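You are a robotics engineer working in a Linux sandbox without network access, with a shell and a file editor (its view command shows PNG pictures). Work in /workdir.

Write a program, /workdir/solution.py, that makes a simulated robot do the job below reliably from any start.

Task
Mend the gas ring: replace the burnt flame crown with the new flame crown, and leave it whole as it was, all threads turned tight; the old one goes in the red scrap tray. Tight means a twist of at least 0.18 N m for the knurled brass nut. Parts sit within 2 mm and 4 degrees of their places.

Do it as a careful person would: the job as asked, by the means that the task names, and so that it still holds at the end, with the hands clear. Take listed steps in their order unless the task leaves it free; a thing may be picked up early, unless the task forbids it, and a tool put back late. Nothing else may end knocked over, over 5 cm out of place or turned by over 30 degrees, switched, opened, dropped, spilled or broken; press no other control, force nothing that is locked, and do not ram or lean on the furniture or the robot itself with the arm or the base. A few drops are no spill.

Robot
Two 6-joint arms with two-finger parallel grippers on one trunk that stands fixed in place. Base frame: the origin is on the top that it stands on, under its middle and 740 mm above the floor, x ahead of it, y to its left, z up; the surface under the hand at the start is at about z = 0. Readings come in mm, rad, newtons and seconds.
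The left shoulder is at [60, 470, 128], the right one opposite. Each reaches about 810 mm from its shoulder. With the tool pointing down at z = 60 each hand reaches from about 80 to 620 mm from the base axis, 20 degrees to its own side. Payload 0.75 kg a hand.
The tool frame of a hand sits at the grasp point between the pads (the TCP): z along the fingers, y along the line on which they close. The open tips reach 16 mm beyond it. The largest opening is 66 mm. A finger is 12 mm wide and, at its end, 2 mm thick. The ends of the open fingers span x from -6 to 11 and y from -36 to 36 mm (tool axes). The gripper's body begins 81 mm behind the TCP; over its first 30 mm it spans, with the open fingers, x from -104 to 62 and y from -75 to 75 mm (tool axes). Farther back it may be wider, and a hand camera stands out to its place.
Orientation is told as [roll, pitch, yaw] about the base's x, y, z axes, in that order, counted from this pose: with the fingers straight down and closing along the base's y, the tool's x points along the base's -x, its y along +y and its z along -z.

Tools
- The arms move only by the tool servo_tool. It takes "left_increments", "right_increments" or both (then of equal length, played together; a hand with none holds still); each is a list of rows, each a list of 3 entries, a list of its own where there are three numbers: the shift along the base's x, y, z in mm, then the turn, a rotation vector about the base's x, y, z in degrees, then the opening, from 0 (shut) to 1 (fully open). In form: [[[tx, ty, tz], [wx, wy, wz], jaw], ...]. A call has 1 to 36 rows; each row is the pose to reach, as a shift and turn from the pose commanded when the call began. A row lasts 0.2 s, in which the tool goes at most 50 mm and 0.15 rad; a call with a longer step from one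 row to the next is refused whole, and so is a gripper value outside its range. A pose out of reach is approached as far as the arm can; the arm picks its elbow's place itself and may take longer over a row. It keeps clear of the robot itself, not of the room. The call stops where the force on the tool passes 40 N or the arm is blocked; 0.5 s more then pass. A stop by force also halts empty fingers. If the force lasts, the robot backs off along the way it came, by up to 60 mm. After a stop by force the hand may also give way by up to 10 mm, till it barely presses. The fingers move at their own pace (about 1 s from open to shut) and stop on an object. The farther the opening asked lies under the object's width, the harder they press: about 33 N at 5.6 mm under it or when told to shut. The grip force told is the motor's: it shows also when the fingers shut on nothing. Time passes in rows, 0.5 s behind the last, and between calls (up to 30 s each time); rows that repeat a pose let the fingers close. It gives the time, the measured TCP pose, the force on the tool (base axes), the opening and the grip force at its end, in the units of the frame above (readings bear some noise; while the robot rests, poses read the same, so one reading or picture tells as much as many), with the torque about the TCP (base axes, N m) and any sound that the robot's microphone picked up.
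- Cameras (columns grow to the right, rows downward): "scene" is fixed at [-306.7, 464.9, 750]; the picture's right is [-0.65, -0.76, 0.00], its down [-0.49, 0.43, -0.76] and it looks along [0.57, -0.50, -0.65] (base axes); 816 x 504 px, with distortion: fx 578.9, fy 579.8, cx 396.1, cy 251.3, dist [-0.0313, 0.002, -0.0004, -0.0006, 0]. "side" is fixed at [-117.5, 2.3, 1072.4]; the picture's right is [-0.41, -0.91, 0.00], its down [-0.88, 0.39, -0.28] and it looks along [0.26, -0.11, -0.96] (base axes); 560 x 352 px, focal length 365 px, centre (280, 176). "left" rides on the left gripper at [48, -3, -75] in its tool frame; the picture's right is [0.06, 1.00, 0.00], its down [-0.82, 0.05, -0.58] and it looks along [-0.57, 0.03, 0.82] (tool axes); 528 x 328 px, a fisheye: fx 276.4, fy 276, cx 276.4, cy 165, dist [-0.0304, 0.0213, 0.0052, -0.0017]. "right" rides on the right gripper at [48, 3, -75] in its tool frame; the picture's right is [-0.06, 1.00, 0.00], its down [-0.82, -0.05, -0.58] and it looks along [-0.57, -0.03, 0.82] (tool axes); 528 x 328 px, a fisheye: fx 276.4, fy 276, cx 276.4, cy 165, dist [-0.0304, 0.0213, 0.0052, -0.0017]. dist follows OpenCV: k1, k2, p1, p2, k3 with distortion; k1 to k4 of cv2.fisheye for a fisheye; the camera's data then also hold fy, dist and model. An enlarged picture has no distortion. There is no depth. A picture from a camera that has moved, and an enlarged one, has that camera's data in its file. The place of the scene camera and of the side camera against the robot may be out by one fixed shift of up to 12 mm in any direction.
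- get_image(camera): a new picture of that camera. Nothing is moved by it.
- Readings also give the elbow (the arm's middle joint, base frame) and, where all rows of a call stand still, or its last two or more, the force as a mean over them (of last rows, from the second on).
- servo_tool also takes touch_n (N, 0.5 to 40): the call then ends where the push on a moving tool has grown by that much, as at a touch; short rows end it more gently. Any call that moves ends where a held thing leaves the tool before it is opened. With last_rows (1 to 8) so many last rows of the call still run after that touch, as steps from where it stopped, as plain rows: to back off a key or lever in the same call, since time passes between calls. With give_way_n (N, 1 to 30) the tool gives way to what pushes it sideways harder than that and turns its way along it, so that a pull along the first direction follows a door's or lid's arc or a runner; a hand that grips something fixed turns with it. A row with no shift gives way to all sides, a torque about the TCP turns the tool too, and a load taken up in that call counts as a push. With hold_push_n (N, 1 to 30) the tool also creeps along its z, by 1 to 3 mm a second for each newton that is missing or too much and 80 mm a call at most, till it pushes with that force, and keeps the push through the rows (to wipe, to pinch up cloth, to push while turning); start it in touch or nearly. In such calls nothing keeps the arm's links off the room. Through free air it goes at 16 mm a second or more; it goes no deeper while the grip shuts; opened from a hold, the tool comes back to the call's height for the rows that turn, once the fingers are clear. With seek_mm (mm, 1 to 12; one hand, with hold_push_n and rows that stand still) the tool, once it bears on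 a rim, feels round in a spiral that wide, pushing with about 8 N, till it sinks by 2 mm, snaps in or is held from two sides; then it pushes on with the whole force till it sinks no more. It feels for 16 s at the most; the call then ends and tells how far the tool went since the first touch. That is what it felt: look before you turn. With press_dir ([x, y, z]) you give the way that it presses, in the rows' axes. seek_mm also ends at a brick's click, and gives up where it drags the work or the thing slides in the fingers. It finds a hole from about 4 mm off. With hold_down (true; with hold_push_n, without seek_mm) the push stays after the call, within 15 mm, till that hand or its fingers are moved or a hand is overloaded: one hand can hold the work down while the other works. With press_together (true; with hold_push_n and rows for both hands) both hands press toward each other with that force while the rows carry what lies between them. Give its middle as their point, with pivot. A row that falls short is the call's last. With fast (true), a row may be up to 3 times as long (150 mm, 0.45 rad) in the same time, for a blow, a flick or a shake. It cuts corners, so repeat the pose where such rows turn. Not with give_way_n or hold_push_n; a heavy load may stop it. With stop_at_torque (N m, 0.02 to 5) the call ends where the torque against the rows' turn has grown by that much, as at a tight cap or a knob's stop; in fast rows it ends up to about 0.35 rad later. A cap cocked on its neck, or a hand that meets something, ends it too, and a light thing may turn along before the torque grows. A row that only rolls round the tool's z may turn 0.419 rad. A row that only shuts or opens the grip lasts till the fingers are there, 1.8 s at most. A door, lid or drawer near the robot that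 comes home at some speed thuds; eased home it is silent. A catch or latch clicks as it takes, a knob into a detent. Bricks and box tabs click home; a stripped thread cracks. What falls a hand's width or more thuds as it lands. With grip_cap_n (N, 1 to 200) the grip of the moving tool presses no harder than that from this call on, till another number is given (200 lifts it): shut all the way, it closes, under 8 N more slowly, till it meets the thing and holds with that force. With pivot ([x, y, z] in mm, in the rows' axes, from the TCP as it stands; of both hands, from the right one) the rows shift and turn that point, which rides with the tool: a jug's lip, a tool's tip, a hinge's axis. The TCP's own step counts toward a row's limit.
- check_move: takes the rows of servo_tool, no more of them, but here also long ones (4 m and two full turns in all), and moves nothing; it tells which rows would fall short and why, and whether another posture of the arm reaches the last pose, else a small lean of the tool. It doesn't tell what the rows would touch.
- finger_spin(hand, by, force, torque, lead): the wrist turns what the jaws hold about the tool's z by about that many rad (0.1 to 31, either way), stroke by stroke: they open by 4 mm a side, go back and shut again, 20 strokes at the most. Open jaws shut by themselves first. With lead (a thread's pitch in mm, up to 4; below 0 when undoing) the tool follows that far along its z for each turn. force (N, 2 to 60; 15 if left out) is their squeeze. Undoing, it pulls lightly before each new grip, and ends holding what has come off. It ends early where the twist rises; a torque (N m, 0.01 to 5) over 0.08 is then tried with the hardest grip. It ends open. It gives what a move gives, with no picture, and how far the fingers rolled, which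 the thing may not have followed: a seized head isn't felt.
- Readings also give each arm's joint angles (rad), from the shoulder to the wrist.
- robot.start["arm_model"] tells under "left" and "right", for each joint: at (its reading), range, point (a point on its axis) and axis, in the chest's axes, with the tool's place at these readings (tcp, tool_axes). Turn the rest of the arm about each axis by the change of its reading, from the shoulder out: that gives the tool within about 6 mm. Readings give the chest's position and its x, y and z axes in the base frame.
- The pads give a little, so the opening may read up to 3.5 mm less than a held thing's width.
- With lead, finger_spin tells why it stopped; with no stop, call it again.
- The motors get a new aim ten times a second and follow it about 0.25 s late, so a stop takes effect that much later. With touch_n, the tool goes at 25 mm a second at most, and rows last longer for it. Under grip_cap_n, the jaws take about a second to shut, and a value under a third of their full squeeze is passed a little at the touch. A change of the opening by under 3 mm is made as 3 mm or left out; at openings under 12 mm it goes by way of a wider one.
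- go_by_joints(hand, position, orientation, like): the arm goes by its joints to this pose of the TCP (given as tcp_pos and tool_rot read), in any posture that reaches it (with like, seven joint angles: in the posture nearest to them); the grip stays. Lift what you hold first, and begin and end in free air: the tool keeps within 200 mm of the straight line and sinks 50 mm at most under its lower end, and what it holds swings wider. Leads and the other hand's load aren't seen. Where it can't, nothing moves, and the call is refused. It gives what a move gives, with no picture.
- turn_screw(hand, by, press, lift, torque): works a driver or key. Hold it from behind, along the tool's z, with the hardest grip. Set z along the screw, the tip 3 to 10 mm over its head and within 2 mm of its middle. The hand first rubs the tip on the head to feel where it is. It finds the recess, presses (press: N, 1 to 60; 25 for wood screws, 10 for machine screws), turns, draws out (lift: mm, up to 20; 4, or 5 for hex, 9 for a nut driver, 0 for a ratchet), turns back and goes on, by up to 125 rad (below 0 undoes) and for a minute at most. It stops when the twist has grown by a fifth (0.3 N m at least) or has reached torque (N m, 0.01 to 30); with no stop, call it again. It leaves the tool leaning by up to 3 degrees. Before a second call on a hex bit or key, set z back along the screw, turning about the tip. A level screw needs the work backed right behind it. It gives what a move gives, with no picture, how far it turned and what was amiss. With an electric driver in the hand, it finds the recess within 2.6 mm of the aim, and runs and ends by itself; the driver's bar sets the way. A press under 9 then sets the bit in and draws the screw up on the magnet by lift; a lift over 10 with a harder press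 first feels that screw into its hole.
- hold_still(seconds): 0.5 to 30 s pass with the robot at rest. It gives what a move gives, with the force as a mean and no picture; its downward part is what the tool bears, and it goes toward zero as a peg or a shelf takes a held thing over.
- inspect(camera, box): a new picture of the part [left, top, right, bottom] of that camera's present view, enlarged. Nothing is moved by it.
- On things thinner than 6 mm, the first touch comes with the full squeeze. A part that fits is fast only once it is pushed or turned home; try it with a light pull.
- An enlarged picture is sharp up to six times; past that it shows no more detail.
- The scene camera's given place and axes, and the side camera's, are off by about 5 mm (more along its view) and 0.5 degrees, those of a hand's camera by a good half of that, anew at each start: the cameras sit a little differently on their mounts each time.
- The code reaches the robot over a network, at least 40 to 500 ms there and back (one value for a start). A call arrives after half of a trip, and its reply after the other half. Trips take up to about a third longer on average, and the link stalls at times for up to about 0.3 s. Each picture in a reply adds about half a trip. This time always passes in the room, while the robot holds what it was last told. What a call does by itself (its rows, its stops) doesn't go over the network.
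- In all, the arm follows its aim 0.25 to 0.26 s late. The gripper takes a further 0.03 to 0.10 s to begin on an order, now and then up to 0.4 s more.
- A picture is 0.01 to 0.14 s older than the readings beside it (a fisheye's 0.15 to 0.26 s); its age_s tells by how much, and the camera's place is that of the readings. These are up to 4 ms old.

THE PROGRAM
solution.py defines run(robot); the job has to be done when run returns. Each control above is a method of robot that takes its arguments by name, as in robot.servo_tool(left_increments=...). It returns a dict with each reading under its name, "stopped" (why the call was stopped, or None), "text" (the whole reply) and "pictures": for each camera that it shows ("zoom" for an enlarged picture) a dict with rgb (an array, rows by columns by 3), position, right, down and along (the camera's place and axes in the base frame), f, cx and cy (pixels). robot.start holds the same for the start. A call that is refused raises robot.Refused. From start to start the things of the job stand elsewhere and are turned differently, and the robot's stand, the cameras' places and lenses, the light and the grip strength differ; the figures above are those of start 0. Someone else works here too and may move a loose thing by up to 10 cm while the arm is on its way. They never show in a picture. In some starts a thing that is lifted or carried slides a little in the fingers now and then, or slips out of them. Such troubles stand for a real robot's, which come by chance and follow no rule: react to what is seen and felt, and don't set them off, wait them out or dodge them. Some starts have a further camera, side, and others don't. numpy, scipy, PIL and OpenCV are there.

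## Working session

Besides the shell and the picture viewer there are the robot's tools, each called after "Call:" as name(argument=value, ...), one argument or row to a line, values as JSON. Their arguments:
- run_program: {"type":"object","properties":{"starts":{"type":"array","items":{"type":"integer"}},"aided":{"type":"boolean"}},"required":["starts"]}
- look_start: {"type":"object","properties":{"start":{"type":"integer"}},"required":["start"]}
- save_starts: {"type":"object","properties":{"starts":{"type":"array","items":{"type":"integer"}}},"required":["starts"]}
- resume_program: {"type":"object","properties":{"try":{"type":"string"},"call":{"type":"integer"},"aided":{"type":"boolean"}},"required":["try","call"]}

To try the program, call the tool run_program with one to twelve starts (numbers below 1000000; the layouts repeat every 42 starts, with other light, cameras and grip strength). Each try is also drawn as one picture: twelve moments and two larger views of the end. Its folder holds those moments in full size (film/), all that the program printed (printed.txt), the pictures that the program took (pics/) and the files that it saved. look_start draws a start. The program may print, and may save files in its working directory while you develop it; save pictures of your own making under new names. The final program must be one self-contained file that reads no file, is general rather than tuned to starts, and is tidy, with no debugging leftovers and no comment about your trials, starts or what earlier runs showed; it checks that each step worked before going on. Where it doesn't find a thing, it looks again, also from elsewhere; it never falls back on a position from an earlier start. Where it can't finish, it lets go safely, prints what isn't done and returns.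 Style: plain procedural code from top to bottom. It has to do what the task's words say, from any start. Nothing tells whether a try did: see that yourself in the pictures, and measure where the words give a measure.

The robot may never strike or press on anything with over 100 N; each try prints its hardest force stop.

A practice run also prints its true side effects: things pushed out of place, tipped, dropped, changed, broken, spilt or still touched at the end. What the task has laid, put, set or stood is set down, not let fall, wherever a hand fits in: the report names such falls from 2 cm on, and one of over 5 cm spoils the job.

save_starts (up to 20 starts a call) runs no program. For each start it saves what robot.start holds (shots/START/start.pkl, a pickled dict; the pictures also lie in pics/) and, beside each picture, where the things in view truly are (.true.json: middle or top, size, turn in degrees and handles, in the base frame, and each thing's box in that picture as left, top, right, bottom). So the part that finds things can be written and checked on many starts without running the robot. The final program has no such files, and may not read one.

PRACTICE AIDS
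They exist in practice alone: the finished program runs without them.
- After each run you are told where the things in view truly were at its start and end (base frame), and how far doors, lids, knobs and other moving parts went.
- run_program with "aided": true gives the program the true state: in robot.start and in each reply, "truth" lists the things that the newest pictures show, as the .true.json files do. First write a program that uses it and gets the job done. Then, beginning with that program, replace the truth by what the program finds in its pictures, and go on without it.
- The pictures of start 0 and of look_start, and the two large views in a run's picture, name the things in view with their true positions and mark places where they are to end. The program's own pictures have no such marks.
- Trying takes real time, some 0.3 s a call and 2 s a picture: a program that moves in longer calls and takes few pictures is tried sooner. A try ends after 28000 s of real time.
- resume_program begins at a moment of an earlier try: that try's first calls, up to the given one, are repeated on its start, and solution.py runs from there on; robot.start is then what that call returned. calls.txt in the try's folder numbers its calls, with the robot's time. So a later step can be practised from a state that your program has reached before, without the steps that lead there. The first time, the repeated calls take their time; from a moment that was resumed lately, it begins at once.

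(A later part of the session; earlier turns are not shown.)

```bash
cd /workdir && cat dev/p6.py
```

```text
# ---------------------------------------------------------------- picking and placing

ENTRY = {'support': 6, 'new crown': 8, 'cap': 21, 'nut': 6}
PAD_MIDDLE = 2
HAND_OUTLINE = [(x, y * side, z) for side in (-1, 1) for x, y, z in
                ((0, 60, 0), (-20, 85, -28), (20, 85, -28), (-80, 35, -85), (-115, 30, -85), (70, 25, -65))]
WORK_AREA = np.mgrid[60:331:10, -400:401:10, 0:1].reshape(3, -1).T


def choose_arm(job, *names):
    """The hand, and the least lean, with which all these things are in reach."""
    frames = [where(job, name) for name in names if name != 'table']
    hand = min(HANDS, key=lambda side: max(polar(job, side, frame)[0] for frame in frames))
    leans = np.arange(-20, 41, 10)
    strains = [max(strain(job, hand, aimed(job, hand, frame[:3, 3], 0, lean)) for frame in frames) for lean in leans]
    return hand, leans[np.argmin(abs(leans) / 5 + strains)]


def grip_pose(job, hand, name, roll=0, lean=0):
    """Where the tool has to be to take a thing: the support by one of its ribs, a round part across its middle."""
    frame = where(job, name)
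    if name == 'support':
        return frame @ pose(turn=roll * UP) @ pose((33, 0, 36)) @ DOWN
    tips = frame[:3, 3] + (frame[:3, 2] - UP) * HEIGHT[name] / 2 + UP * (1.2 + WIDTH[name] / 40 + abs(lean) / 12)
    return aimed(job, hand, tips, roll, lean) @ pose((-PAD_MIDDLE, 0, 0))


def crowding(job, name, tools, views):
    """A cost for each pose: for having the hand near other things, or where no view shows bare table behind it."""
    points = np.array([carry(tool, HAND_OUTLINE) for tool in tools])
    cost = 20 * np.all([paint_seen(view, points) != TABLE for view in views], 0)
    for other in set(load(job, 'table')) - {name}:
        x, y, z = np.moveaxis(points - where(job, other)[:3, 3], -1, 0)
        cost += 150 * ((np.hypot(x, y) < RADIUS[other]) & (z < HEIGHT[other] + 10))
    return cost.sum(1)


def choose_roll(job, hand, name, lean, views):
    """An easy roll that takes the thing squarely and leaves the hand room."""
    rolls = QUARTERS if name == 'support' else ROLLS
    tools = [grip_pose(job, hand, name, roll, lean) for roll in rolls]
    cost = [effort(job, hand, tool) + 5000 * max(abs(tool[:, 1] @ where(job, name)[:, 2]) - 0.1, 0) for tool in tools]
    if job['on'][name] == 'table' and name != 'support':
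        cost += crowding(job, name, tools, views)
    return rolls[np.argmin(cost)]


def reach_round(job, hand, name, lean):
    """Bring the open fingers round a thing, looking again on the way down, and shut them."""
    use(job, hand)
    views = fixed_views(job)
    job['jaw'][hand] = 1.0
    for radius in (110, 30):
        way = choose_roll(job, hand, name, lean, views), lean
        travel(job, hand, at_height(grip_pose(job, hand, name, *way), CARRY_HEIGHT))
        observe(job, hand, name, radius)
    settle(job, hand, moved(grip_pose(job, hand, name, *way), 26 * UP), 2)
    observe(job, hand, name)
    job['jaw'][hand] = min((WIDTH[name] + 14) / FULL_OPENING, 1.0)
    settle(job, hand, moved(grip_pose(job, hand, name, *way), 14 * UP), 1)
    glide(job, hand, moved(grip_pose(job, hand, name, *way), 5 * UP))
    settle(job, hand, grip_pose(job, hand, name, *way), 1)
    observe(job, hand, name)
    settle(job, hand, grip_pose(job, hand, name, *way), 0.8)
    take_hold(job, hand, name)


def take_hold(job, hand, name):
    set_jaw(job, hand, 0)
    require(grips(job, hand, name), f'the fingers did not close on the {name}')


def lift(job, hand, name):
    """Draw a gripped part straight up, in short steps till it is clear."""
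    start = tool_pose(job, hand)
    body, frame = job['on'][name], where(job, name)
    note(job, name, hand, frame)
    for _ in range(14):
        error = gap(tool_pose(job, hand), start)
        if error[2] < -20:
            break
        servo(job, hand, [np.r_[5 * UP, 0, 0, 0] + swing(job, hand, error[:3] * [0.7, 0.7, 0])])
        if push(job, hand) < -11:
            sink(job, hand, start, 99)
            note(job, name, body, frame)
            require(False, f'the {name} does not come off')
    settle(job, hand, at_height(start, CARRY_HEIGHT), 4)


def sink(job, hand, target, free):
    """Lower the tool in short steps till it bears on something, steering while it is `free` mm above the target."""
    start = max(job['reading'][hand + '_wrist_force'][2], 1.5)
    for _ in range(30):
        error = gap(tool_pose(job, hand), target)
        steer = swing(job, hand, error[:3] * [0.8, 0.8, 0]) * (-error[2] > free)
        servo(job, hand, [np.r_[-2.5 * UP, 0, 0, 0] + steer])
        if job['reading'][hand + '_wrist_force'][2] > start + 5:
            break
    return tool_pose(job, hand)[2, 3] - target[2, 3]


def let_go(job, hand, name, body):
    """Leave a part that bears on something."""
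    note(job, name, body, where(job, name))
    servo(job, hand, [np.r_[4 * UP, 0, 0, 0]])
    set_jaw(job, hand, WIDTH[name] + 14)
    settle(job, hand, moved(tool_pose(job, hand), 35 * UP), 4)
    set_jaw(job, hand, FULL_OPENING)


def carry_pose(job, hand, name, frame):
    """The easiest tool pose that has the held part at a pose; a round part may be turned about its axis."""
    angles = [0] if name == 'support' else range(0, 360, 15)
    return easiest(job, hand, [frame @ pose(turn=angle * UP) @ inv(job['pose'][name]) for angle in angles])


def free_spot(job, hand, name, taken):
    """A place on the table near the base and in easy reach, away from all known things and the points taken."""
    base = where(job, 'base')
    blocks = [(where(job, other)[:3, 3], RADIUS[other]) for other in load(job, 'table')]
    blocks += [(carry(base, (140, 0, 0)), 35), (np.zeros(3), 70)] + [(point, 0) for point in taken]
    room = np.min([np.linalg.norm(WORK_AREA - centre, axis=1) - radius for centre, radius in blocks], 0)
    reach = np.linalg.norm((WORK_AREA - job['shoulder'][hand])[:, :2], axis=1)
    cramped = np.maximum(max(RADIUS[name], 35) + 30 - room, 0) + abs(reach - np.clip(reach, 235, 480))
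    shifts = WORK_AREA - base[:3, 3]
    return moved(base, shifts[np.argmin(np.linalg.norm(shifts, axis=1) + 20 * cramped)])


def bare_spot(job, hand, name):
    """Carry a part over a free place that hasn't been tried yet, and see that nothing has come to lie there."""
    taken = list(job['places tried'])
    ticks = np.arange(-RADIUS[name] - 20, RADIUS[name] + 21, CELL)
    square = np.dstack(np.meshgrid(ticks, ticks, 0))
    for _ in range(4):
        frame = free_spot(job, hand, name, taken)
        tool = carry_pose(job, hand, name, frame)
        travel(job, hand, at_height(tool if tilt_of(tool) > 125 else aimed(job, hand, frame[:3, 3]), CARRY_HEIGHT))
        view, grid = observe(job, hand)[0], carry(frame, square)
        odd = (paint_seen(view, grid) > TABLE) & (np.linalg.norm(square, axis=2) < ticks[-1])
        odd[odd] = first_hits(view, surroundings(job), project(view, grid[odd]))[1] == TABLE
        odd = cv2.erode(np.uint8(odd), np.ones((2, 2))) > 0
        if odd.sum() < 12:
            job['places tried'].append(frame[:3, 3])
            return frame
        taken += list(grid[odd])
    require(False, 'there is no free place on the table')


def set_down(job, hand, name, goal):
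    if goal == 'tray':
        travel(job, hand, at_height(carry_pose(job, hand, name, where(job, goal)), CARRY_HEIGHT))
        observe(job, hand, goal, 110)
        travel(job, hand, carry_pose(job, hand, name, moved(where(job, goal), 45 * UP)))
        observe(job, hand, goal)
        frame = moved(where(job, goal), 4 * UP)
    else:
        frame = bare_spot(job, hand, name)
    target = carry_pose(job, hand, name, frame)
    settle(job, hand, moved(target, 14 * UP), 3)
    require(abs(sink(job, hand, target, 99)) < 12, f'the {name} does not come down flat')
    let_go(job, hand, name, goal)


def tip_over(job, hand, name):
    """Set a part down leaning so far that it tips onto its next side. A sideways lean keeps the wrist bent."""
    place = bare_spot(job, hand, name)[:3, 3]
    tools = [aimed(job, hand, place + 12 * UP, roll, 42) for roll in ROLLS if 60 <= abs(roll) <= 120]
    cost = crowding(job, name, tools, fixed_views(job)) + [effort(job, hand, tool) for tool in tools]
    target = tools[np.argmin(cost)]
    travel(job, hand, moved(target, 16 * UP))
    sink(job, hand, target, 99)
    let_go(job, hand, name, 'table')
    lose(job, name)
    search(job, name)


def seat_pose(job, hand, name, above=0):
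    """The tool pose that has the held part so far above where it comes to rest on the base."""
    height = SEAT[name] + THREAD * (name == 'nut') + above
    return carry_pose(job, hand, name, where(job, 'base') @ pose(height * UP))


def put_on(job, hand, name):
    """Line a part up over its seat by sight and lower it; where it lands on an edge, lift it and line it up anew."""
    for radius in (110, 30):
        travel(job, hand, at_height(seat_pose(job, hand, name), CARRY_HEIGHT))
        observe(job, hand, 'base', radius)
    for _ in range(5):
        for above, within in ((14, 1.5), (5, 0.8)):
            settle(job, hand, seat_pose(job, hand, name, ENTRY[name] + above), within)
            observe(job, hand, 'base')
        settle(job, hand, seat_pose(job, hand, name, ENTRY[name] + 3), 0.4)
        sink(job, hand, seat_pose(job, hand, name), ENTRY[name] - 2)
        observe(job, hand, 'base')
        if abs(gap(tool_pose(job, hand), seat_pose(job, hand, name))[2]) < 2:
            let_go(job, hand, name, 'base')
            return
        servo(job, hand, [np.r_[15 * UP, 0, 0, 0]])
    require(False, f'the {name} does not go into its seat')

# ---------------------------------------------------------------- turning the nut

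STROKE = 300
CLEAR_OF_NUT = 38
TIGHT = 0.18


def roll_wrist(job, hand, angle, rise=0, pace=22, **options):
    """Turn the last joint alone; a positive angle is anticlockwise from above."""
    axis = job['roll axis'][hand]
    servo(job, hand, np.linspace(0, np.r_[0, 0, rise, axis * angle], int(abs(angle) / pace) + 2)[1:], **options)


def find_roll_axis(job, hand, end):
    """The sagging tool isn't where it is commanded: learn the commanded axis from how free rolls wobble."""
    job['roll axis'][hand] = -tool_pose(job, hand)[:3, 2]
    for roll, gain, pace in ((-end, 1, 8), (0, 1, 22), (end, 0.5, 22)):
        before = tool_pose(job, hand)
        roll_wrist(job, hand, roll - roll_of(job, hand, before), pace=pace)
        after = tool_pose(job, hand)
        turn = (after @ inv(before))[:3, :3] - np.eye(3)
        job['roll axis'][hand] = unit(job['roll axis'][hand] - gain * np.linalg.pinv(turn, 0.1) @ turn @ after[:3, 2])


def wind_up(job, hand, roll):
    """Bring the hand over the nut with its wrist rolled to where a stroke begins."""
    use(job, hand)
    for radius in (110, 30):
        travel(job, hand, at_height(grip_pose(job, hand, 'nut'), CARRY_HEIGHT))
        observe(job, hand, 'nut', radius)
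    settle(job, hand, at_height(grip_pose(job, hand, 'nut'), 125), 2)
    find_roll_axis(job, hand, roll)
    set_jaw(job, hand, CLEAR_OF_NUT)
    settle(job, hand, aimed(job, hand, where(job, 'nut')[:3, 3] + 20 * UP, roll), 2)


def grip_nut(job, hand, aside=0, above=3.2):
    """Centre the open fingers on the nut at the wrist's present roll, and shut them."""
    observe(job, hand, 'nut')
    require(seated(job, 'nut'), 'the nut is not on its stud')
    roll = roll_of(job, hand, tool_pose(job, hand))
    settle(job, hand, aimed(job, hand, where(job, 'nut')[:3, 3] + above * UP, roll) @ pose((-aside, 0, 0)), 0.9)
    take_hold(job, hand, 'nut')


def twist_steps(job, hand, angle, count):
    """Roll in short steps while the fingers keep their hold: the torque (N m) against each step."""
    twists = []
    while len(twists) < count and job['reading'][hand + '_width'] > 23:
        roll_wrist(job, hand, angle)
        twists.append(np.sign(angle) * np.dot(job['reading'][hand + '_moment'], tool_pose(job, hand)[:3, 2]))
    return twists


def wrench(job, hand, sense):
    """A short, hard turn with the nut in the middle of the pads: the twist it bore, less the wrist's friction."""
    friction = np.mean(twist_steps(job, hand, 1.5 * sense, 4))
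    grip_nut(job, hand, 1.5)
    height = tool_pose(job, hand)[2, 3]
    twists = twist_steps(job, hand, 2.5 * sense, 13)
    set_jaw(job, hand, CLEAR_OF_NUT)
    settle(job, hand, at_height(tool_pose(job, hand), height + 1.5), 1.5)  # the arm sags toward the cap as it turns
    return np.convolve(twists + [0], np.ones(3) / 3).max() - friction


def unscrew(job, hand):
    """Undo the nut stroke by stroke till it is seen at the top of its thread, and take a fresh grip on it."""
    wind_up(job, hand, -STROKE / 2)
    if over_seat(job, 'nut') < 1.5:
        wrench(job, hand, 1)
    for _ in range(12):
        roll_wrist(job, hand, -STROKE / 2 - roll_of(job, hand, tool_pose(job, hand)))
        grip_nut(job, hand)
        roll_wrist(job, hand, STROKE, 0.8)
        set_jaw(job, hand, CLEAR_OF_NUT)
        if over_seat(job, 'nut') > THREAD - 0.4:
            break
    roll_wrist(job, hand, -STROKE / 2)
    grip_nut(job, hand, PAD_MIDDLE, 1.5)
    require(over_seat(job, 'nut') > THREAD - 1.5, 'the nut does not come loose')


def tighten(job, hand):
    """Wrench the seated nut with fresh grips till it has borne clearly more than the twist that is asked."""
    twists = []
    while len(twists) < 7 and sum(twist > TIGHT + 0.03 for twist in twists) < 3:
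        twists.append(wrench(job, hand, -1))
    require(sorted(twists)[-2] > TIGHT, f'the nut bore only {max(twists):.2f} N m')


def screw_on(job, hand):
    """Run the nut down stroke by stroke till it is felt and seen on the cap, and tighten it."""
    wind_up(job, hand, STROKE / 2)
    for _ in range(16):
        grip_nut(job, hand)
        roll_wrist(job, hand, -STROKE, -0.8, 22 if over_seat(job, 'nut') > 2 else 9, stop_at_torque=0.12)
        stopped = job['reading']['stopped']
        set_jaw(job, hand, CLEAR_OF_NUT)
        if not stopped:
            roll_wrist(job, hand, STROKE)
            continue
        wind_up(job, hand, STROKE / 2)
        observe(job, hand, 'nut')
        if over_seat(job, 'nut') < 1.2:
            return tighten(job, hand)
    require(False, 'the nut does not run down its thread')

# ---------------------------------------------------------------- the job

STEPS = [('support', 'table'), ('nut', 'table'), ('cap', 'table'), ('old crown', 'tray'),
         ('new crown', 'base'), ('cap', 'base'), ('nut', 'base'), ('support', 'base')]


def arrived(job, name, goal):
    frame = job['pose'][name]
    if goal == 'base':
        return seated(job, name) and (name != 'support' or np.hypot(*frame[:2, 3]) < 1.4 and abs(yaw_of(frame)) < 2.5)
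    return job['on'][name] == goal and (goal == 'table' or frame[2, 3] < 9)


def pick_up(job, name, goal):
    """Take a part from wherever it lies; one that is overturned, so that it can be tipped over afterwards."""
    hand, lean = choose_arm(job, name, goal)
    tilt = tilt_of(where(job, name))
    if name == 'nut' and seated(job, name):
        unscrew(job, hand)
    else:
        reach_round(job, hand, name, lean if tilt < 60 else 0 if tilt < 120 else -30)
        require(name != 'nut' or not seated(job, name), 'the nut is still on its thread')
    lift(job, hand, name)


def put_away(job, name, goal):
    hand = job['on'][name]
    if tilt_of(DOWN @ job['pose'][name]) > 60:
        tip_over(job, hand, name)
    elif goal == 'base':
        put_on(job, hand, name)
    else:
        set_down(job, hand, name, goal)


def bring(job, name, goal):
    """One step of the job, from wherever the part is now."""
    for hand in HANDS:
        if hand not in job['mount']:
            park(job, hand)
            find_mount(job, hand)
    for thing in ('base', 'tray', 'new crown', name):
        search(job, thing)
    if not arrived(job, name, goal):
        if job['on'][name] not in HANDS:
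            pick_up(job, name, goal)
        put_away(job, name, goal)
        observe(job, job['busy'], name)
        require(arrived(job, name, goal), f'the {name} does not lie right')
    if (name, goal) == ('nut', 'base'):
        screw_on(job, choose_arm(job, name)[0])


def back_off(job):
    """After a trouble: open the fingers unless they carry something, and rise."""
    for hand in HANDS:
        if not load(job, hand):
            set_jaw(job, hand, job['reading'][hand + '_width'] + 10)
        tool = tool_pose(job, hand)
        glide(job, hand, at_height(tool, max(tool[2, 3], CARRY_HEIGHT)))
        if not load(job, hand):
            set_jaw(job, hand, FULL_OPENING)


def manage(job, name, goal):
    """Try a step a few times, backing off after each trouble. Tells whether it is done."""
    for attempt in range(8):
        try:
            if attempt:
                back_off(job)
            bring(job, name, goal)
            return True
        except (RuntimeError, job['robot'].Refused) as trouble:
            print(f'Bringing the {name} to the {goal}: {trouble}.')
    return False


def clear_hands(job):
    """Set down what is still held, and take the arm away from the work."""
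    for _ in range(3):
        try:
            back_off(job)
            for name in load(job, job['busy']):
                put_away(job, name, 'table')
            return use(job, None)
        except (RuntimeError, job['robot'].Refused) as trouble:
            print(f'Clearing the hands: {trouble}.')
    print('Not done: the hands are not clear.')


def mend(job):
    steps = list(STEPS)
    while steps and manage(job, *steps[0]):
        del steps[0]
    clear_hands(job)
    for name, goal in steps:
        print(f'Not done: bringing the {name} to the {goal}.')
    if not steps:
        print('The gas ring is mended.')


def run(robot):
    chest = np.array(robot.start['chest position'])
    stack = ('old crown', 'cap', 'nut', 'support')
    job = {'robot': robot, 'reading': robot.start, 'busy': None, 'jaw': dict.fromkeys(HANDS, 1.0),
           'shoulder': {hand: chest + robot.start['arm_model'][hand]['point'][1] for hand in HANDS},
           'mount': {}, 'trim': {hand: np.zeros((2, 3)) for hand in HANDS}, 'roll axis': dict.fromkeys(HANDS, UP),
           'fixed cameras': [camera for camera in ('side', 'scene') if camera in robot.start['pictures']],
           'lost': {'base', 'tray', 'new crown'}, 'just lost': None, 'places tried': [],
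           'on': dict.fromkeys(stack, 'base'), 'pose': {name: pose(SEAT[name] * UP) for name in stack}}
    mend(job)
```

```bash
cd /workdir && cat dev/p5.py
```

```text
# ---------------------------------------------------------------- looking

CLOSE_BOX = [176, 0, 376, 200]
CELL = 3


def take_view(job, camera, box=None):
    robot = job['robot']
    reply = robot.inspect(camera=camera, box=box) if box else robot.get_image(camera=camera)
    view = as_view(reply['pictures']['zoom' if box else camera])
    if camera in job['mount']:
        view['frame'] = tool_pose(job, camera) @ job['mount'][camera]
    return view


def fixed_views(job):
    return [take_view(job, camera) for camera in job['fixed cameras']]


def best_fit(results):
    return max(results, key=lambda result: result[1])


def find_mount(job, hand):
    """Work out where the camera sits on the hand from how it sees the fingers."""
    view = take_view(job, hand, [126, 0, 426, 300])
    view['frame'] = inv(tool_pose(job, hand)) @ view['frame']
    view['rgb'] = np.repeat(view['rgb'].max(2, keepdims=True), 3, 2)
    fingers, slack = finger_shape(job['reading'][hand + '_width']), [4, 4, 4, 0.3, 0.3, 0.3]
    frame, share, _ = best_fit(fit([view], fingers, np.eye(4), [], slack, (24, 12, 6, 4), pose((x, y, 2)))
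                               for x in (-6, 0, 6) for y in (-3, 3))
    require(share > 0.6, f'the {hand} camera does not see its fingers')
    job['mount'][hand] = inv(frame) @ view['frame']


def over_seat(job, name):
    return job['pose'][name][2, 3] - SEAT[name]


def centred(job, name):
    return job['on'].get(name) == 'base' and np.hypot(*job['pose'][name][:2, 3]) < 2


def seated(job, name):
    """Whether a part lies in its place on the base; for the nut, anywhere along its thread."""
    return (centred(job, name) and tilt_of(job['pose'][name]) < 4
            and -2 < over_seat(job, name) < 2 + THREAD * (name == 'nut'))


def surroundings(job, *names):
    """The fingers and all known things but the named ones, as (shape, pose) pairs."""
    return ([(finger_shape(job['reading'][hand + '_width']), tool_pose(job, hand)) for hand in HANDS]
            + [(SHAPE[other], where(job, other)) for other in job['on'] if known(job, other) and other not in names])


def assembly(job, name):
    """The shape of a thing with its seated parts, and their surroundings. A crown's teeth would only mislead."""
    parts = [part for part in load(job, name) if seated(job, part) and 'crown' not in part]
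    shape = joined(SHAPE[name], *[placed(SHAPE[part], job['pose'][part]) for part in parts])
    return shape, surroundings(job, name, *parts)


def askew(name, frame):
    """Whether a thing on the table is seen tilted by more than the errors of arm and picture explain."""
    return tilt_of(frame) > (45 if name == 'nut' else 14)


def countersunk(view, frame):
    """Whether the nut has its underside up, where the dark bore is wider."""
    angle = np.radians(np.arange(0, 360, 15))
    circles = [np.c_[r * np.cos(angle), r * np.sin(angle), np.full(24, HEIGHT['nut'])] for r in (3.8, 5.3)]
    inner, outer = sample(view['rgb'], project(view, carry(frame, circles)))[..., 0]
    return np.mean(inner < 0.72 * outer) > 0.5


def trim_arm(job, hand, frame):
    """A thing that stands flat on the table shows the arm's error. Returns its corrected pose."""
    before = tool_pose(job, hand)
    tilt = np.degrees(np.cross(frame[:3, 2], UP))
    rise = -(moved(before, np.r_[0, 0, 0, tilt]) @ inv(before) @ frame)[2, 3]
    job['trim'][hand] += carry(pose(turn=(0, 0, -polar(job, hand, before)[1])), [(0, 0, rise), tilt])
    return tool_pose(job, hand) @ inv(before) @ frame


def turns(name, limit=180):
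    """The turns, up to a limit either way, in which a thing looks different."""
    angles = np.arange(0, REPEAT[name], 5) - REPEAT[name] // 10 * 5
    return angles[abs(angles) <= limit]


def locate(job, views, name, places, radius):
    """The best fit of a thing that lies, perhaps askew, within radius of one of these places."""
    shape, others = assembly(job, name)
    starts = [start for place in places for start in likeliest(sweep(views[0], shape, place, radius, turns(name)), 2)]
    return best_fit(fit(views, shape, start, others, [5, 5, 5, 8, 8, 5], (16, 10, 6, 4))
                    for start in places[:1] + starts)


def follow(job, views, name, rises):
    """Measure a part near its last place, also so many mm higher or lower. Tells whether it was seen."""
    guess = where(job, name)
    result = fit(views, SHAPE[name], guess, surroundings(job, name), [2, 2, 2, 2, 2, 2])
    if result[1] < 0.55:
        result = best_fit([result, locate(job, views, name, [moved(guess, rise * UP) for rise in rises], 12)])
    if result[1] > 0.3:
        note(job, name, job['on'][name], result[0])
    return result[1] > 0.3


def see_part(job, views, name):
    """Measure how a part lies on the base or in the tray. In its seat it can only shift, and the nut only rise."""
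    body, others, rise = job['on'][name], surroundings(job, name), np.clip(over_seat(job, name), 0, THREAD)
    require_found(job, name, follow(job, views, name, (0, -3, 3)))
    if name == 'nut' and centred(job, name):
        place, slack = pose((SEAT[name] + rise) * UP), [0.1, 0.1, 3, 0.01, 0.01, 2]
    elif seated(job, name):
        place, slack = upright(job['pose'][name], SEAT[name]), [1, 1, 0.01, 0.01, 0.01, 2]
    else:
        return
    note(job, name, body, fit(views, SHAPE[name], where(job, body) @ place, others, slack, (12, 6, 4))[0])


def see_body(job, hand, views, name, radius):
    """Measure where a thing on the table stands, and with that the arm's own error."""
    shape, others = assembly(job, name)
    guess, tilt = where(job, name), 0.2 if name in ('tray', 'cap', 'nut') else 3
    slack, reaches = [10, 10, 10, tilt, tilt, 5], (20, 10, 6, 4)
    best = fit(views, shape, guess, others, slack, reaches)
    for span in (radius, 15):
        if best[1] < 0.7:
            starts = likeliest(sweep(views[0], shape, best[0] if best[1] > 0.4 else guess, span, turns(name, 40)), 3)
            best = best_fit([best] + [fit(views, shape, start, others, slack, reaches) for start in starts])
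    frame, share, _ = best
    if name == 'base' and share > 0.3:  # its parts help to find it, but they have play: it is measured alone
        note(job, name, 'table', frame)
        frame, share, _ = fit(views, SHAPE[name], frame, surroundings(job, name), slack, reaches[1:])
    require_found(job, name, share > 0.45)
    if name == 'nut' and not askew(name, frame) and countersunk(views[1], frame):
        frame = frame @ pose(HEIGHT[name] * UP) @ DOWN
    note(job, name, 'table', frame if askew(name, frame) else trim_arm(job, hand, frame))


def observe(job, hand, name=None, radius=30):
    """Look with a hand's camera at what the hand holds, and at a thing that is within radius of its last place."""
    views = [take_view(job, hand), take_view(job, hand, CLOSE_BOX)]
    for held in load(job, hand):
        follow(job, views, held, (0, -4, -8, -12))
    if name:
        body = name if job['on'][name] == 'table' else job['on'][name]
        see_body(job, hand, views, body, radius)
        for view in views:
            view['frame'] = tool_pose(job, hand) @ job['mount'][hand]
        if name != body:
            see_part(job, views, name)
    return views


def paint_seen(view, points):
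    """The paint that the picture shows at each point, judged against the green of the table; -1 out of sight."""
    tints = tint(view['rgb'])
    green = np.minimum(-tints[..., 1], tints[..., 2])
    tints += tint(PAINT[TABLE]) - np.median(tints[green > np.percentile(green, 80)], 0)
    seen = cv2.remap(tints, project(view, points).astype(np.float32), None, cv2.INTER_LINEAR, borderValue=[np.nan] * 3)
    distance = np.linalg.norm(seen[..., None, :] - tint(PAINT[:FINGER]), axis=-1)
    return np.where(np.isnan(seen[..., 0]), -1, distance.argmin(-1))


def blobs(view, name):
    """The likeliest places for a thing: patches of its paint and size with bare table round them."""
    grid = np.dstack(np.meshgrid(np.arange(-30, 660, CELL), np.arange(-630, 630, CELL), 40 if name == 'base' else 10))
    paint = paint_seen(view, grid)
    ticks = np.arange(-(2 * RADIUS[name] // CELL), 2 * RADIUS[name] // CELL + 1) * CELL
    radius = np.hypot(*np.meshgrid(ticks, ticks)) / RADIUS[name]
    score = np.ones(paint.shape, np.float32)
    for wanted, zone in ((COLOUR[name], np.clip(4.4 - 4 * radius, 0, 1)), (TABLE, abs(radius - 1.6) < 0.3)):
        score *= cv2.filter2D(np.float32(paint == wanted), -1, zone / zone.sum(), borderType=cv2.BORDER_CONSTANT)
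    peaks = (score >= cv2.dilate(score, np.ones((9, 9)))) & (score > 0.02)
    return likeliest(zip(score[peaks], map(pose, grid[peaks] * [1, 1, 0])), 4, 1.5 * RADIUS[name])


def postures(name, place):
    """The ways in which a thing can lie at a place on the table: flat, and the nut also on its side."""
    side = pose((-HEIGHT['nut'] / 2, 0, WIDTH['nut'] / 2), (0, 90, 0))
    return [place] + [place @ pose(turn=heading * UP) @ side for heading in range(0, 180, 20) if name == 'nut']


def best_quarter(job, views, frame):
    """Only the pipe tells the quarter turns of the base apart: the pose that explains the most edges."""
    shape, others = assembly(job, 'base')
    results = [fit(views, shape, frame @ pose(turn=angle * UP), others, np.ones(6), (4,)) for angle in QUARTERS]
    return max(results, key=lambda result: (result[1] - 0.4) * result[2])[0]


def note_found(job, views, name, frame):
    """Note a thing that has turned up, with what it lies on."""
    if name == 'base':
        frame = best_quarter(job, views, frame)
    note(job, name, 'table', frame if askew(name, frame) else upright(frame))
    for body, floor in (('base', 20), ('tray', -20)) if name in SEAT else ():
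        if np.hypot(*gap(where(job, body), frame)[:2]) < RADIUS[body] - 18 and frame[2, 3] > floor:
            note(job, name, body, frame)


def spot(job, camera, name):
    """Look for a thing on all the table that a camera sees, and check its shape in enlarged pictures."""
    view = take_view(job, camera)
    shape, others = assembly(job, name)
    size = np.array(view['rgb'].shape[1::-1])
    for place in blobs(view, name):
        guess = place @ pose(turn=yaw_of(job['pose'].get(name, place)) * UP)
        pixels = project(view, carry(guess, RADIUS[name] * np.r_[np.eye(3), -np.eye(3)]))
        side = int(np.clip(1.6 * np.ptp(pixels, axis=0).max(), 120, size.min()))
        corner = np.clip(pixels.mean(0) - side / 2, 0, size - side).astype(int)
        zoom = take_view(job, camera, np.r_[corner, corner + side].tolist())
        starts = [start for posture in postures(name, guess)
                  for start in likeliest(sweep(zoom, shape, posture, 10 + RADIUS[name] / 3, turns(name)), 4)]
        frame, share, count = best_fit(fit([zoom], shape, start, others, [10, 10, 8, 3, 3, 5])
                                       for start in [guess] + starts)
        if share > 0.5 and count > (300 if name == 'base' else 40):
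            return note_found(job, [zoom], name, frame)


def spot_near(job, name):
    """Look from above for a thing round its last place, where it may also lie on top of another."""
    place = where(job, name)
    hand = min(HANDS, key=lambda side: polar(job, side, place)[0])
    use(job, hand)
    tools = [at_height(aimed(job, hand, place[:3, 3], roll) @ pose((60, 0, 0)), CARRY_HEIGHT + 30) for roll in ROLLS]
    travel(job, hand, easiest(job, hand, tools))
    places = postures(name, place) + [upright(place, height) for height in range(11, 80, 11) if name in SEAT]
    views = observe(job, hand)
    frame, share, _ = locate(job, views, name, places, 110)
    if share > 0.45:
        note_found(job, views, name, frame)
        observe(job, hand, name)


def search(job, name):
    """Find a lost thing: round its last place, with the fixed cameras, then with the hands' from several places."""
    if name == job['just lost']:
        job['just lost'] = None
        spot_near(job, name)
    for camera in job['fixed cameras']:
        if not known(job, name):
            use(job, None)
            spot(job, camera, name)
    for x, y, roll in [(x, y, roll) for roll in (0, 120, -120) for x, y in ((260, 360), (200, 150), (420, 400))]:
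        for hand, side in zip(HANDS, (1, -1)):
            if not known(job, name):
                use(job, hand)
                travel(job, hand, aimed(job, hand, (x, side * y, 250), side * roll))
                spot(job, hand, name)
    require(known(job, name), f'the {name} is nowhere to be seen')
```

```bash
cd /workdir && cat dev/p1.py dev/p2.py dev/p3.py
```

```text
"""Replace the burnt flame crown of a gas ring.

The pan support, the nut and the cap are laid on the table and the burnt crown in the scrap tray. Then the new crown,
the cap, the nut (turned tight) and the support go back on the casting, which is called the base here.

The arms are soft and their readings are off, so every grip and every placing is steered by sight: models of the
fingers and the parts are fitted to the edges in the hand camera's pictures. Each step is checked in the same way, and
tried again from wherever the part then is. Lengths are in mm and angles in degrees.
"""
import cv2
import numpy as np
from scipy.spatial.transform import Rotation

# ---------------------------------------------------------------- poses

def pose(position=(0, 0, 0), turn=(0, 0, 0)):
    """A 4 x 4 pose from a position (mm) and a rotation vector (degrees)."""
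    result = np.eye(4)
    result[:3, :3] = Rotation.from_rotvec(turn, degrees=True).as_matrix()
    result[:3, 3] = position
    return result


def inv(frame):
    return np.linalg.inv(frame)


def carry(frame, points):
    """Points given in a frame, told in that frame's parent."""
    return np.asarray(points, float) @ frame[:3, :3].T + frame[:3, 3]


def gap(start, end):
    """Shift (mm) and turn (degrees) from one pose to another, in the parent's axes."""
    turn = Rotation.from_matrix(end[:3, :3] @ start[:3, :3].T).as_rotvec(degrees=True)
    return np.r_[end[:3, 3] - start[:3, 3], turn]


def moved(frame, step):
    """The pose that lies one gap() away from frame."""
    result = pose(turn=step[3:] if len(step) > 3 else (0, 0, 0)) @ frame
    result[:3, 3] = frame[:3, 3] + step[:3]
    return result


def at_height(frame, height):
    return moved(frame, (0, 0, height - frame[2, 3]))


def yaw_of(frame):
    return np.degrees(np.arctan2(frame[1, 0], frame[0, 0]))


def tilt_of(frame):
    return np.degrees(np.arccos(np.clip(frame[2, 2], -1, 1)))


def upright(frame, height=0):
    """The level pose at a height straight under or over this one."""
    return pose((*frame[:2, 3], height), (0, 0, yaw_of(frame)))


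def unit(vectors):
    return vectors / (np.linalg.norm(vectors, axis=-1, keepdims=True) + 1e-12)

# ---------------------------------------------------------------- shapes

TABLE, BLUE, IRON, BRASS, ENAMEL, STEEL, RED, FINGER, SOOT, RUST = range(10)
PAINT = np.array([[105, 120, 85], [70, 105, 130], [55, 48, 44], [165, 108, 30], [190, 162, 125],
                  [150, 135, 115], [180, 70, 60], [27, 32, 20], [24, 12, 6], [55, 35, 20]], np.float32)


def skin(rings, paint):
    """The surface through a closed run of closed rings of points: its quads and its sharp edges."""
    a = np.asarray(rings, float)
    b, d = np.roll(a, -1, 1), np.roll(a, -1, 0)
    c = np.roll(b, -1, 0)
    area = np.cross(c - a, d - b)
    normal = unit(area) * np.sign(np.sum(area * a))
    edges = np.concatenate([np.stack([a, b, normal, np.roll(normal, 1, 0)], 2),
                            np.stack([a, d, normal, np.roll(normal, 1, 1)], 2)]).reshape(-1, 4, 3)
    edges = edges[(np.linalg.norm(np.cross(edges[:, 2], edges[:, 3]), axis=1) > 0.02)
                  & (np.linalg.norm(edges[:, 0] - edges[:, 1], axis=1) > 0.01)]
    real = np.linalg.norm(area, axis=2) > 1e-6
    return {'quads': np.stack([a, b, c, d], 2)[real], 'normals': normal[real],
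            'paint': np.full(real.sum(), paint), 'edges': edges}


def lathe(profile, paint, sides=32, frame=np.eye(4)):
    """A turned part from its (radius, height) outline."""
    angle = np.arange(sides) * 2 * np.pi / sides
    return skin([carry(frame, np.c_[r * np.cos(angle), r * np.sin(angle), np.full(sides, z)])
                 for r, z in profile], paint)


def ribs(outline, width, paint, angles):
    """Upright plates with a (radius, height) outline, one at each angle round the axis."""
    outline = np.array(outline, float)
    middle = np.broadcast_to(outline.mean(0), outline.shape)
    rings = [np.c_[ring[:, 0], np.full(len(ring), side * width / 2), ring[:, 1]]
             for ring, side in ((middle, -1), (outline, -1), (outline, 1), (middle, 1))]
    return joined(*[skin(carry(pose(turn=(0, 0, angle)), rings), paint) for angle in angles])


def joined(*shapes):
    return {key: np.concatenate([shape[key] for shape in shapes]) for key in shapes[0]}


def placed(shape, frame):
    spin = frame[:3, :3].T
    return {'quads': carry(frame, shape['quads']), 'normals': shape['normals'] @ spin, 'paint': shape['paint'],
            'edges': np.concatenate([carry(frame, shape['edges'][:, :2]), shape['edges'][:, 2:] @ spin], 1)}


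def base_shape():
    """The casting, with its origin on the table under the stud and x along the gas pipe."""
    between, pipe = QUARTERS + 45, pose((0, 0, 26.6), (0, 90, 0))
    rim = [(66.2, 42), (81.5, 42), (83.3, 60.7), (81.9, 62.1), (77.5, 62.1), (76, 60), (76, 56), (66.2, 56)]
    return joined(
        lathe(rim, BLUE, 36),
        ribs([(26, 27.3), (76, 27.3), (76, 40.2), (26, 40.2)], 9.9, BLUE, between),
        ribs([(94.8, 0), (111.8, 0), (83.9, 49.7), (72.4, 49.7)], 17.4, BLUE, between),
        lathe([(0, 20), (29.7, 20), (31.9, 36), (31.9, 46), (20.5, 46), (20.5, 51), (19, 54), (0, 54)], IRON),
        lathe([(0, 50), (3, 50), (3, 69), (0, 69)], IRON, 16),
        lathe([(0, 69), (3, 69), (3, 80), (2.1, 81), (0, 81)], STEEL, 16),
        lathe([(0, 20), (11.4, 20), (9.4, 90), (14.3, 112), (14.3, 122), (0, 122)], IRON, 16, pipe),
        lathe([(0, 122), (8, 122), (8, 148), (4, 148), (4, 166), (0, 166)], BRASS, 12, pipe),
        ribs([(136, 42), (140, 42), (140, 53), (136, 53)], 29, BRASS, [0]))


def support_shape():
    return joined(lathe([(66.2, 0), (75, 0), (75, 7.5), (74.5, 8), (66.7, 8), (66.2, 7.5)], IRON, 36),
                  ribs([(21.1, 28.4), (60.4, 22.2), (60.4, 38), (21.1, 38)], 5.7, IRON, QUARTERS),
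                  ribs([(64.2, 8), (73.6, 8), (73.6, 34), (69.6, 38), (60.4, 38), (60.4, 22.2)], 5.7, IRON, QUARTERS))


def crown_shape(paint, tooth_paint):
    shape = joined(lathe([(21.6, 0), (28, 0), (28, 8.9), (21.6, 8.9)], paint),
                   ribs([(21.6, 8.9), (28, 8.9), (28, 14), (21.6, 14)], 4.3, paint, np.arange(24) * 15))
    shape['paint'][shape['quads'][..., 2].min(1) > 13] = tooth_paint
    return shape


def tray_shape():
    angle = np.radians(QUARTERS[:, None] + [0, 30, 60, 90]).ravel()
    corners = np.repeat([(55, 40), (-55, 40), (-55, -40), (55, -40)], 4, 0)
    return skin([np.c_[scale * (corners + r * np.c_[np.cos(angle), np.sin(angle)]), np.full(16, z)]
                 for scale, r, z in ((0, 0, 0), (1, 10, 0), (1, 10, 25), (1, 7.7, 25), (1, 7.7, 4), (0, 0, 4))], RED)


def finger_shape(width):
    """Both fingers in the tool frame. Only the edges that reach the tips are kept for fitting."""
    sections = [(16, 2, 2, 1, 1), (16, -2.6, 7.5, -0.1, 1.5), (-25, -17.4, 15.5, 4.1, 20.1),
                (-25.1, -21, 21, 2, 42), (-60, -21, 21, 2, 42), (-60, 0, 0, 22, 22)]
    rings = np.array([[(x0, y0, z), (x1, y0, z), (x1, y1, z), (x0, y1, z)] for z, x0, x1, y0, y1 in sections])
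    shape = joined(*[skin((rings + [0.4, width / 2, 0]) * [1, side, 1], FINGER) for side in (-1, 1)])
    shape['edges'] = shape['edges'][shape['edges'][:, :2, 2].max(1) > 0]
    return shape


QUARTERS = np.arange(4) * 90
SHAPE = {'base': base_shape(), 'old crown': crown_shape(SOOT, RUST), 'new crown': crown_shape(BRASS, BRASS),
         'cap': lathe([(3.6, 0), (30, 0), (30, 7.2), (28.2, 9), (3.6, 9)], ENAMEL),
         'nut': lathe([(3.3, 0), (12.5, 0), (12.4, 13), (3.3, 13)], BRASS),
         'support': support_shape(), 'tray': tray_shape()}
SEAT = {'old crown': 46, 'new crown': 46, 'cap': 60, 'nut': 69, 'support': 56}
WIDTH = {'old crown': 56, 'new crown': 56, 'cap': 60, 'nut': 25.5, 'support': 5.7}
HEIGHT = {'base': 81, 'tray': 25, 'old crown': 14, 'new crown': 14, 'cap': 9, 'nut': 13, 'support': 38}
RADIUS = {'base': 112, 'tray': 78, 'old crown': 28, 'new crown': 28, 'cap': 30, 'nut': 13, 'support': 75}
COLOUR = {'base': BLUE, 'tray': RED, 'old crown': IRON, 'new crown': BRASS, 'cap': ENAMEL, 'nut': BRASS,
          'support': IRON}
REPEAT = {'base': 360, 'tray': 180, 'old crown': 15, 'new crown': 15, 'cap': 5, 'nut': 5, 'support': 90}
THREAD = 6

# ---------------------------------------------------------------- fitting shapes to pictures

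def as_view(picture):
    """A picture with its camera: pose, focal lengths, centre, and the lens as a table of ideal and bent radii."""
    frame = pose(picture['position'])
    frame[:3, :3] = Rotation.from_matrix(np.c_[picture['right'], picture['down'], picture['along']]).as_matrix()
    fisheye = picture.get('model') == 'fisheye'
    ideal = np.tan(np.linspace(1e-6, 1.5, 500))
    bent = np.arctan(ideal) if fisheye else ideal
    bent = bent * np.polyval(np.r_[1, picture.get('dist', [])[:4 if fisheye else 2]][::-1], bent ** 2)
    rgb = cv2.GaussianBlur(picture['rgb'].astype(np.float32), (0, 0), 0.7)
    return {'frame': frame, 'ideal': ideal, 'bent': bent, 'rgb': rgb, 'glare': max(0.92 * rgb[..., 0].max(), 180),
            'f': np.array([picture['f'], picture.get('fy', picture['f'])]),
            'centre': np.array([picture['cx'], picture['cy']]) - 0.5}


def project(view, points):
    local = carry(inv(view['frame']), points)
    flat = local[..., :2] / np.maximum(local[..., 2:], 1)
    radius = np.linalg.norm(flat, axis=-1, keepdims=True)
    return view['centre'] + view['f'] * flat * np.interp(radius, view['ideal'], view['bent'] / view['ideal'])


def rays(view, pixels):
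    flat = (np.asarray(pixels, float) - view['centre']) / view['f']
    radius = np.linalg.norm(flat, axis=-1, keepdims=True)
    ahead = np.interp(radius, view['bent'], view['bent'] / view['ideal'])
    return unit(np.concatenate([flat, ahead], -1) @ view['frame'][:3, :3].T)


def sample(picture, pixels):
    return cv2.remap(picture, np.float32(pixels), None, cv2.INTER_LINEAR, borderMode=cv2.BORDER_REPLICATE)


def tint(rgb):
    """Brightness and two colour ratios, as logarithms: their differences don't depend on the light."""
    r, g, b = np.moveaxis(np.log(rgb + 12), -1, 0)
    return np.stack([0.08 * (r + g + b), 1.3 * (r - g), g - b], -1)


def first_hits(view, scene, pixels):
    """Distance to, and paint of, what each pixel shows of the scene's (shape, pose) pairs."""
    eye = view['frame'][:3, 3]
    quads = np.concatenate([carry(frame, shape['quads']) for shape, frame in scene]) - eye
    normals = np.concatenate([shape['normals'] @ frame[:3, :3].T for shape, frame in scene])
    paint = np.concatenate([shape['paint'] for shape, _ in scene])
    offset = np.sum(normals * quads.mean(1), 1)
    front = offset < -1e-6
    quads, normals, paint, offset = quads[front], normals[front], paint[front], offset[front]
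    walls = np.cross(quads, np.roll(quads, -1, 1))
    walls *= np.sign(np.sum(walls.sum(1) * quads.mean(1), 1))[:, None, None]
    sight = rays(view, pixels)
    inside = np.ones((len(quads), len(sight)), bool)
    for k in range(4):
        inside &= walls[:, k].astype(np.float32) @ sight.T.astype(np.float32) >= -1e-4
    face, ray = np.nonzero(inside)
    depth = offset[face] / np.minimum(np.sum(normals[face] * sight[ray], 1), -1e-9)
    order = np.argsort(-depth)
    distance, seen = np.full(len(sight), np.inf), np.full(len(sight), TABLE)
    distance[ray[order]], seen[ray[order]] = depth[order], paint[face[order]]
    return distance, seen


def outline(view, shape, frame, others, spacing=6):
    """Visible edge points of a shape, with their normals in the picture and the paint on either side."""
    edges = shape['edges']
    toward = carry(inv(frame), view['frame'][:3, 3]) - edges[:, 0]
    front = np.sum(edges[:, 2:] * toward[:, None], 2) > 0
    crease = front.all(1) & (np.sum(edges[:, 2] * edges[:, 3], 1) < 0.3)
    edges = edges[(front[:, 0] != front[:, 1]) | crease]
    along = np.diff(project(view, carry(frame, edges[:, :2])), axis=1)[:, 0]
    run = np.r_[0, np.cumsum(np.minimum(np.linalg.norm(along, axis=1), 600))]
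    index, share = np.divmod(np.interp(np.arange(1, run[-1], spacing), run, np.arange(len(run))), 1)
    index = index.astype(int)
    points = edges[index, 0] + share[:, None] * (edges[index, 1] - edges[index, 0])
    normals = unit(along[index])[:, ::-1] * [1, -1]
    pixels = project(view, carry(frame, points))
    keep = np.all((pixels > 4) & (pixels < np.array(view['rgb'].shape[1::-1]) - 5), 1)
    points, normals, pixels = points[keep], normals[keep], pixels[keep]
    probes = np.concatenate([pixels + k * normals for k in (0, -2, 2)])
    distance, paint = (x.reshape(3, -1) for x in first_hits(view, [(shape, frame)] + others, probes))
    keep = distance[0] > np.linalg.norm(carry(frame, points) - view['frame'][:3, 3], axis=1) - 0.3
    if shape['paint'][0] != FINGER:
        keep &= np.all(paint != FINGER, 0)
    return points[keep], normals[keep], paint[1:, keep]


def edge_candidates(view, pixels, normals, paint, reach):
    """Places along each normal where the picture has an edge, and how well each suits the expected paint."""
    steps = np.arange(-reach - 3, reach + 4)
    lines = pixels[:, None] + steps[:, None] * normals[:, None]
    sideways = normals[:, None, ::-1] * [1, -1]
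    colour = np.mean([sample(view['rgb'], lines + k * sideways) for k in (-1.5, 0, 1.5)], 0)
    slope = np.linalg.norm(colour[:, 3:-1] - colour[:, 1:-3], axis=2)
    before, here, after = slope[:, :-2], slope[:, 1:-1], slope[:, 2:]
    peak = (here > before) & (here >= after)
    places = steps[3:-3] + np.clip(0.5 * (after - before) / (2 * here - before - after + 1e-6), -0.5, 0.5)
    tints = tint(colour)
    change = tints[:, 5:-1] - tints[:, 1:-5]
    wanted = tint(PAINT[paint[1]]) - tint(PAINT[paint[0]])
    suits = np.einsum('nkc,nc->nk', change, wanted) / (np.sum(wanted ** 2, 1)[:, None] + 1e-9)
    suits = np.clip(suits / 0.4 - 0.15, 0, 1) * np.clip(np.einsum('nkc,nc->nk', unit(change), unit(wanted)) / 0.7, 0, 1)
    glare, shiny = np.int8(colour[..., 0] > view['glare']), np.int8(paint == BRASS)
    suits[(glare[:, 5:-1] - glare[:, 1:-5]) * (shiny[1] - shiny[0])[:, None] > 0] = 1
    suits[paint[0] == paint[1]] = 0.35
    return places, peak * suits * np.clip((here - 2.5) / 6, 0, 1)


def fit(views, shape, guess, others, slack, reaches=(16, 7, 4), start=None):
    """Fit a shape's edges to the views. slack: how far (mm, degrees) each of the six axes may be off the guess.

    Returns the pose, the share of the outline that was found, and the number of outline points."""
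    frame = guess if start is None else start
    slack = np.array(slack, float)
    for reach in reaches:
        found = []
        for view in views:
            points, normals, paint = outline(view, shape, frame, others)
            if len(points):
                pixels = project(view, carry(frame, points))
                slopes = [np.sum((project(view, carry(moved(frame, 0.01 * axis), points)) - pixels) * normals, 1) / 0.01
                          for axis in np.eye(6)]
                places, merit = edge_candidates(view, pixels, normals, paint, reach)
                found.append((np.transpose(slopes), places, merit, paint[0] != paint[1]))
        if not found:
            return guess, 0.0, 0
        slopes, places, merit, telling = (np.concatenate(column) for column in zip(*found))
        step = np.zeros(6)
        for width in np.geomspace(reach / 2, max(reach / 8, 0.8), 12):
            weight = merit * np.exp(-0.5 * ((places - (slopes @ step)[:, None]) / width) ** 2)
            total = weight.sum(1) + 1e-9
            aim = (weight * places).sum(1) / total
            trust = total / (total + 0.3) / (1 + width) ** 2
            step = np.linalg.solve((slopes.T * trust) @ slopes + np.diag(slack ** -2),
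                                   (slopes.T * trust) @ aim - gap(guess, frame) * slack ** -2)
        frame = moved(frame, step)
    return frame, float(np.sum(total[telling] > 0.25) / max(telling.sum(), 60)), int(telling.sum())


def on_plane(view, pixels, height):
    """Where the pixels' rays meet a level plane."""
    sight, eye = rays(view, pixels), view['frame'][:3, 3]
    return eye + sight * (height - eye[2]) / np.minimum(sight[..., 2:], -1e-3)


def sweep(view, shape, guess, radius, yaws):
    """Slide a shape's outline over the picture, up to radius and at these turns: (score, pose) where it suits."""
    corners = carry(guess, shape['quads']).reshape(-1, 3)
    height = np.percentile(corners[:, 2], 60)
    size = np.linalg.norm(corners[:, :2] - guess[:2, 3], axis=1).max()
    cell = max(size / 60, radius / 110, 0.7)
    span = int(radius / cell)
    half = span + int(2 * size / cell)
    ticks = np.arange(-half, half + 1) * cell
    plane = np.dstack([*np.meshgrid(ticks + guess[0, 3], ticks + guess[1, 3]), np.full((len(ticks),) * 2, height)])
    level = sample(view['rgb'], project(view, plane))
    slopes = np.dstack(np.gradient(cv2.GaussianBlur(tint(level), (0, 0), 1.2), axis=(1, 0)))
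    best = []
    for yaw in yaws:
        frame = guess @ pose(turn=(0, 0, yaw))
        points, normals, paint = outline(view, shape, frame, [], 3)
        pixels = project(view, carry(frame, points))
        places = on_plane(view, pixels, height)
        across = unit(on_plane(view, pixels + normals[:, ::-1] * [1, -1], height) - places)[:, 1::-1] * [1, -1]
        cells = np.rint((places[:, :2] - guess[:2, 3]) / cell).astype(int) + half - span
        wanted = tint(PAINT[paint[1]]) - tint(PAINT[paint[0]])
        usable = np.flatnonzero((paint[0] != paint[1]) & np.all((cells >= 0) & (cells <= 2 * (half - span)), 1))
        score = np.zeros((2 * span + 1,) * 2, np.float32)
        usable = usable[::len(usable) // 200 + 1]
        for k in usable:
            kernel = np.outer(across[k], wanted[k]).ravel() * 6 / (wanted[k] @ wanted[k])
            window = slopes[cells[k, 1]:cells[k, 1] + len(score), cells[k, 0]:cells[k, 0] + len(score)]
            score += np.clip(cv2.transform(window, kernel[None]), -0.3, 1) / len(usable)
        rows, columns = np.nonzero((score >= cv2.dilate(score, np.ones((7, 7)))) & (score > 0.6 * score.max()))
        best += [(value, moved(frame, ((c - span) * cell, (r - span) * cell, 0)))
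                 for value, r, c in sorted(zip(score[rows, columns], rows, columns))[-3:]]
    return best


def likeliest(scored, count, apart=0):
    """The best few of the (score, pose) pairs that lie so many mm apart."""
    frames = []
    for _, frame in sorted(scored, key=lambda pair: -pair[0]):
        if all(np.linalg.norm(gap(frame, other)[:3]) >= apart for other in frames):
            frames.append(frame)
    return frames[:count]
```

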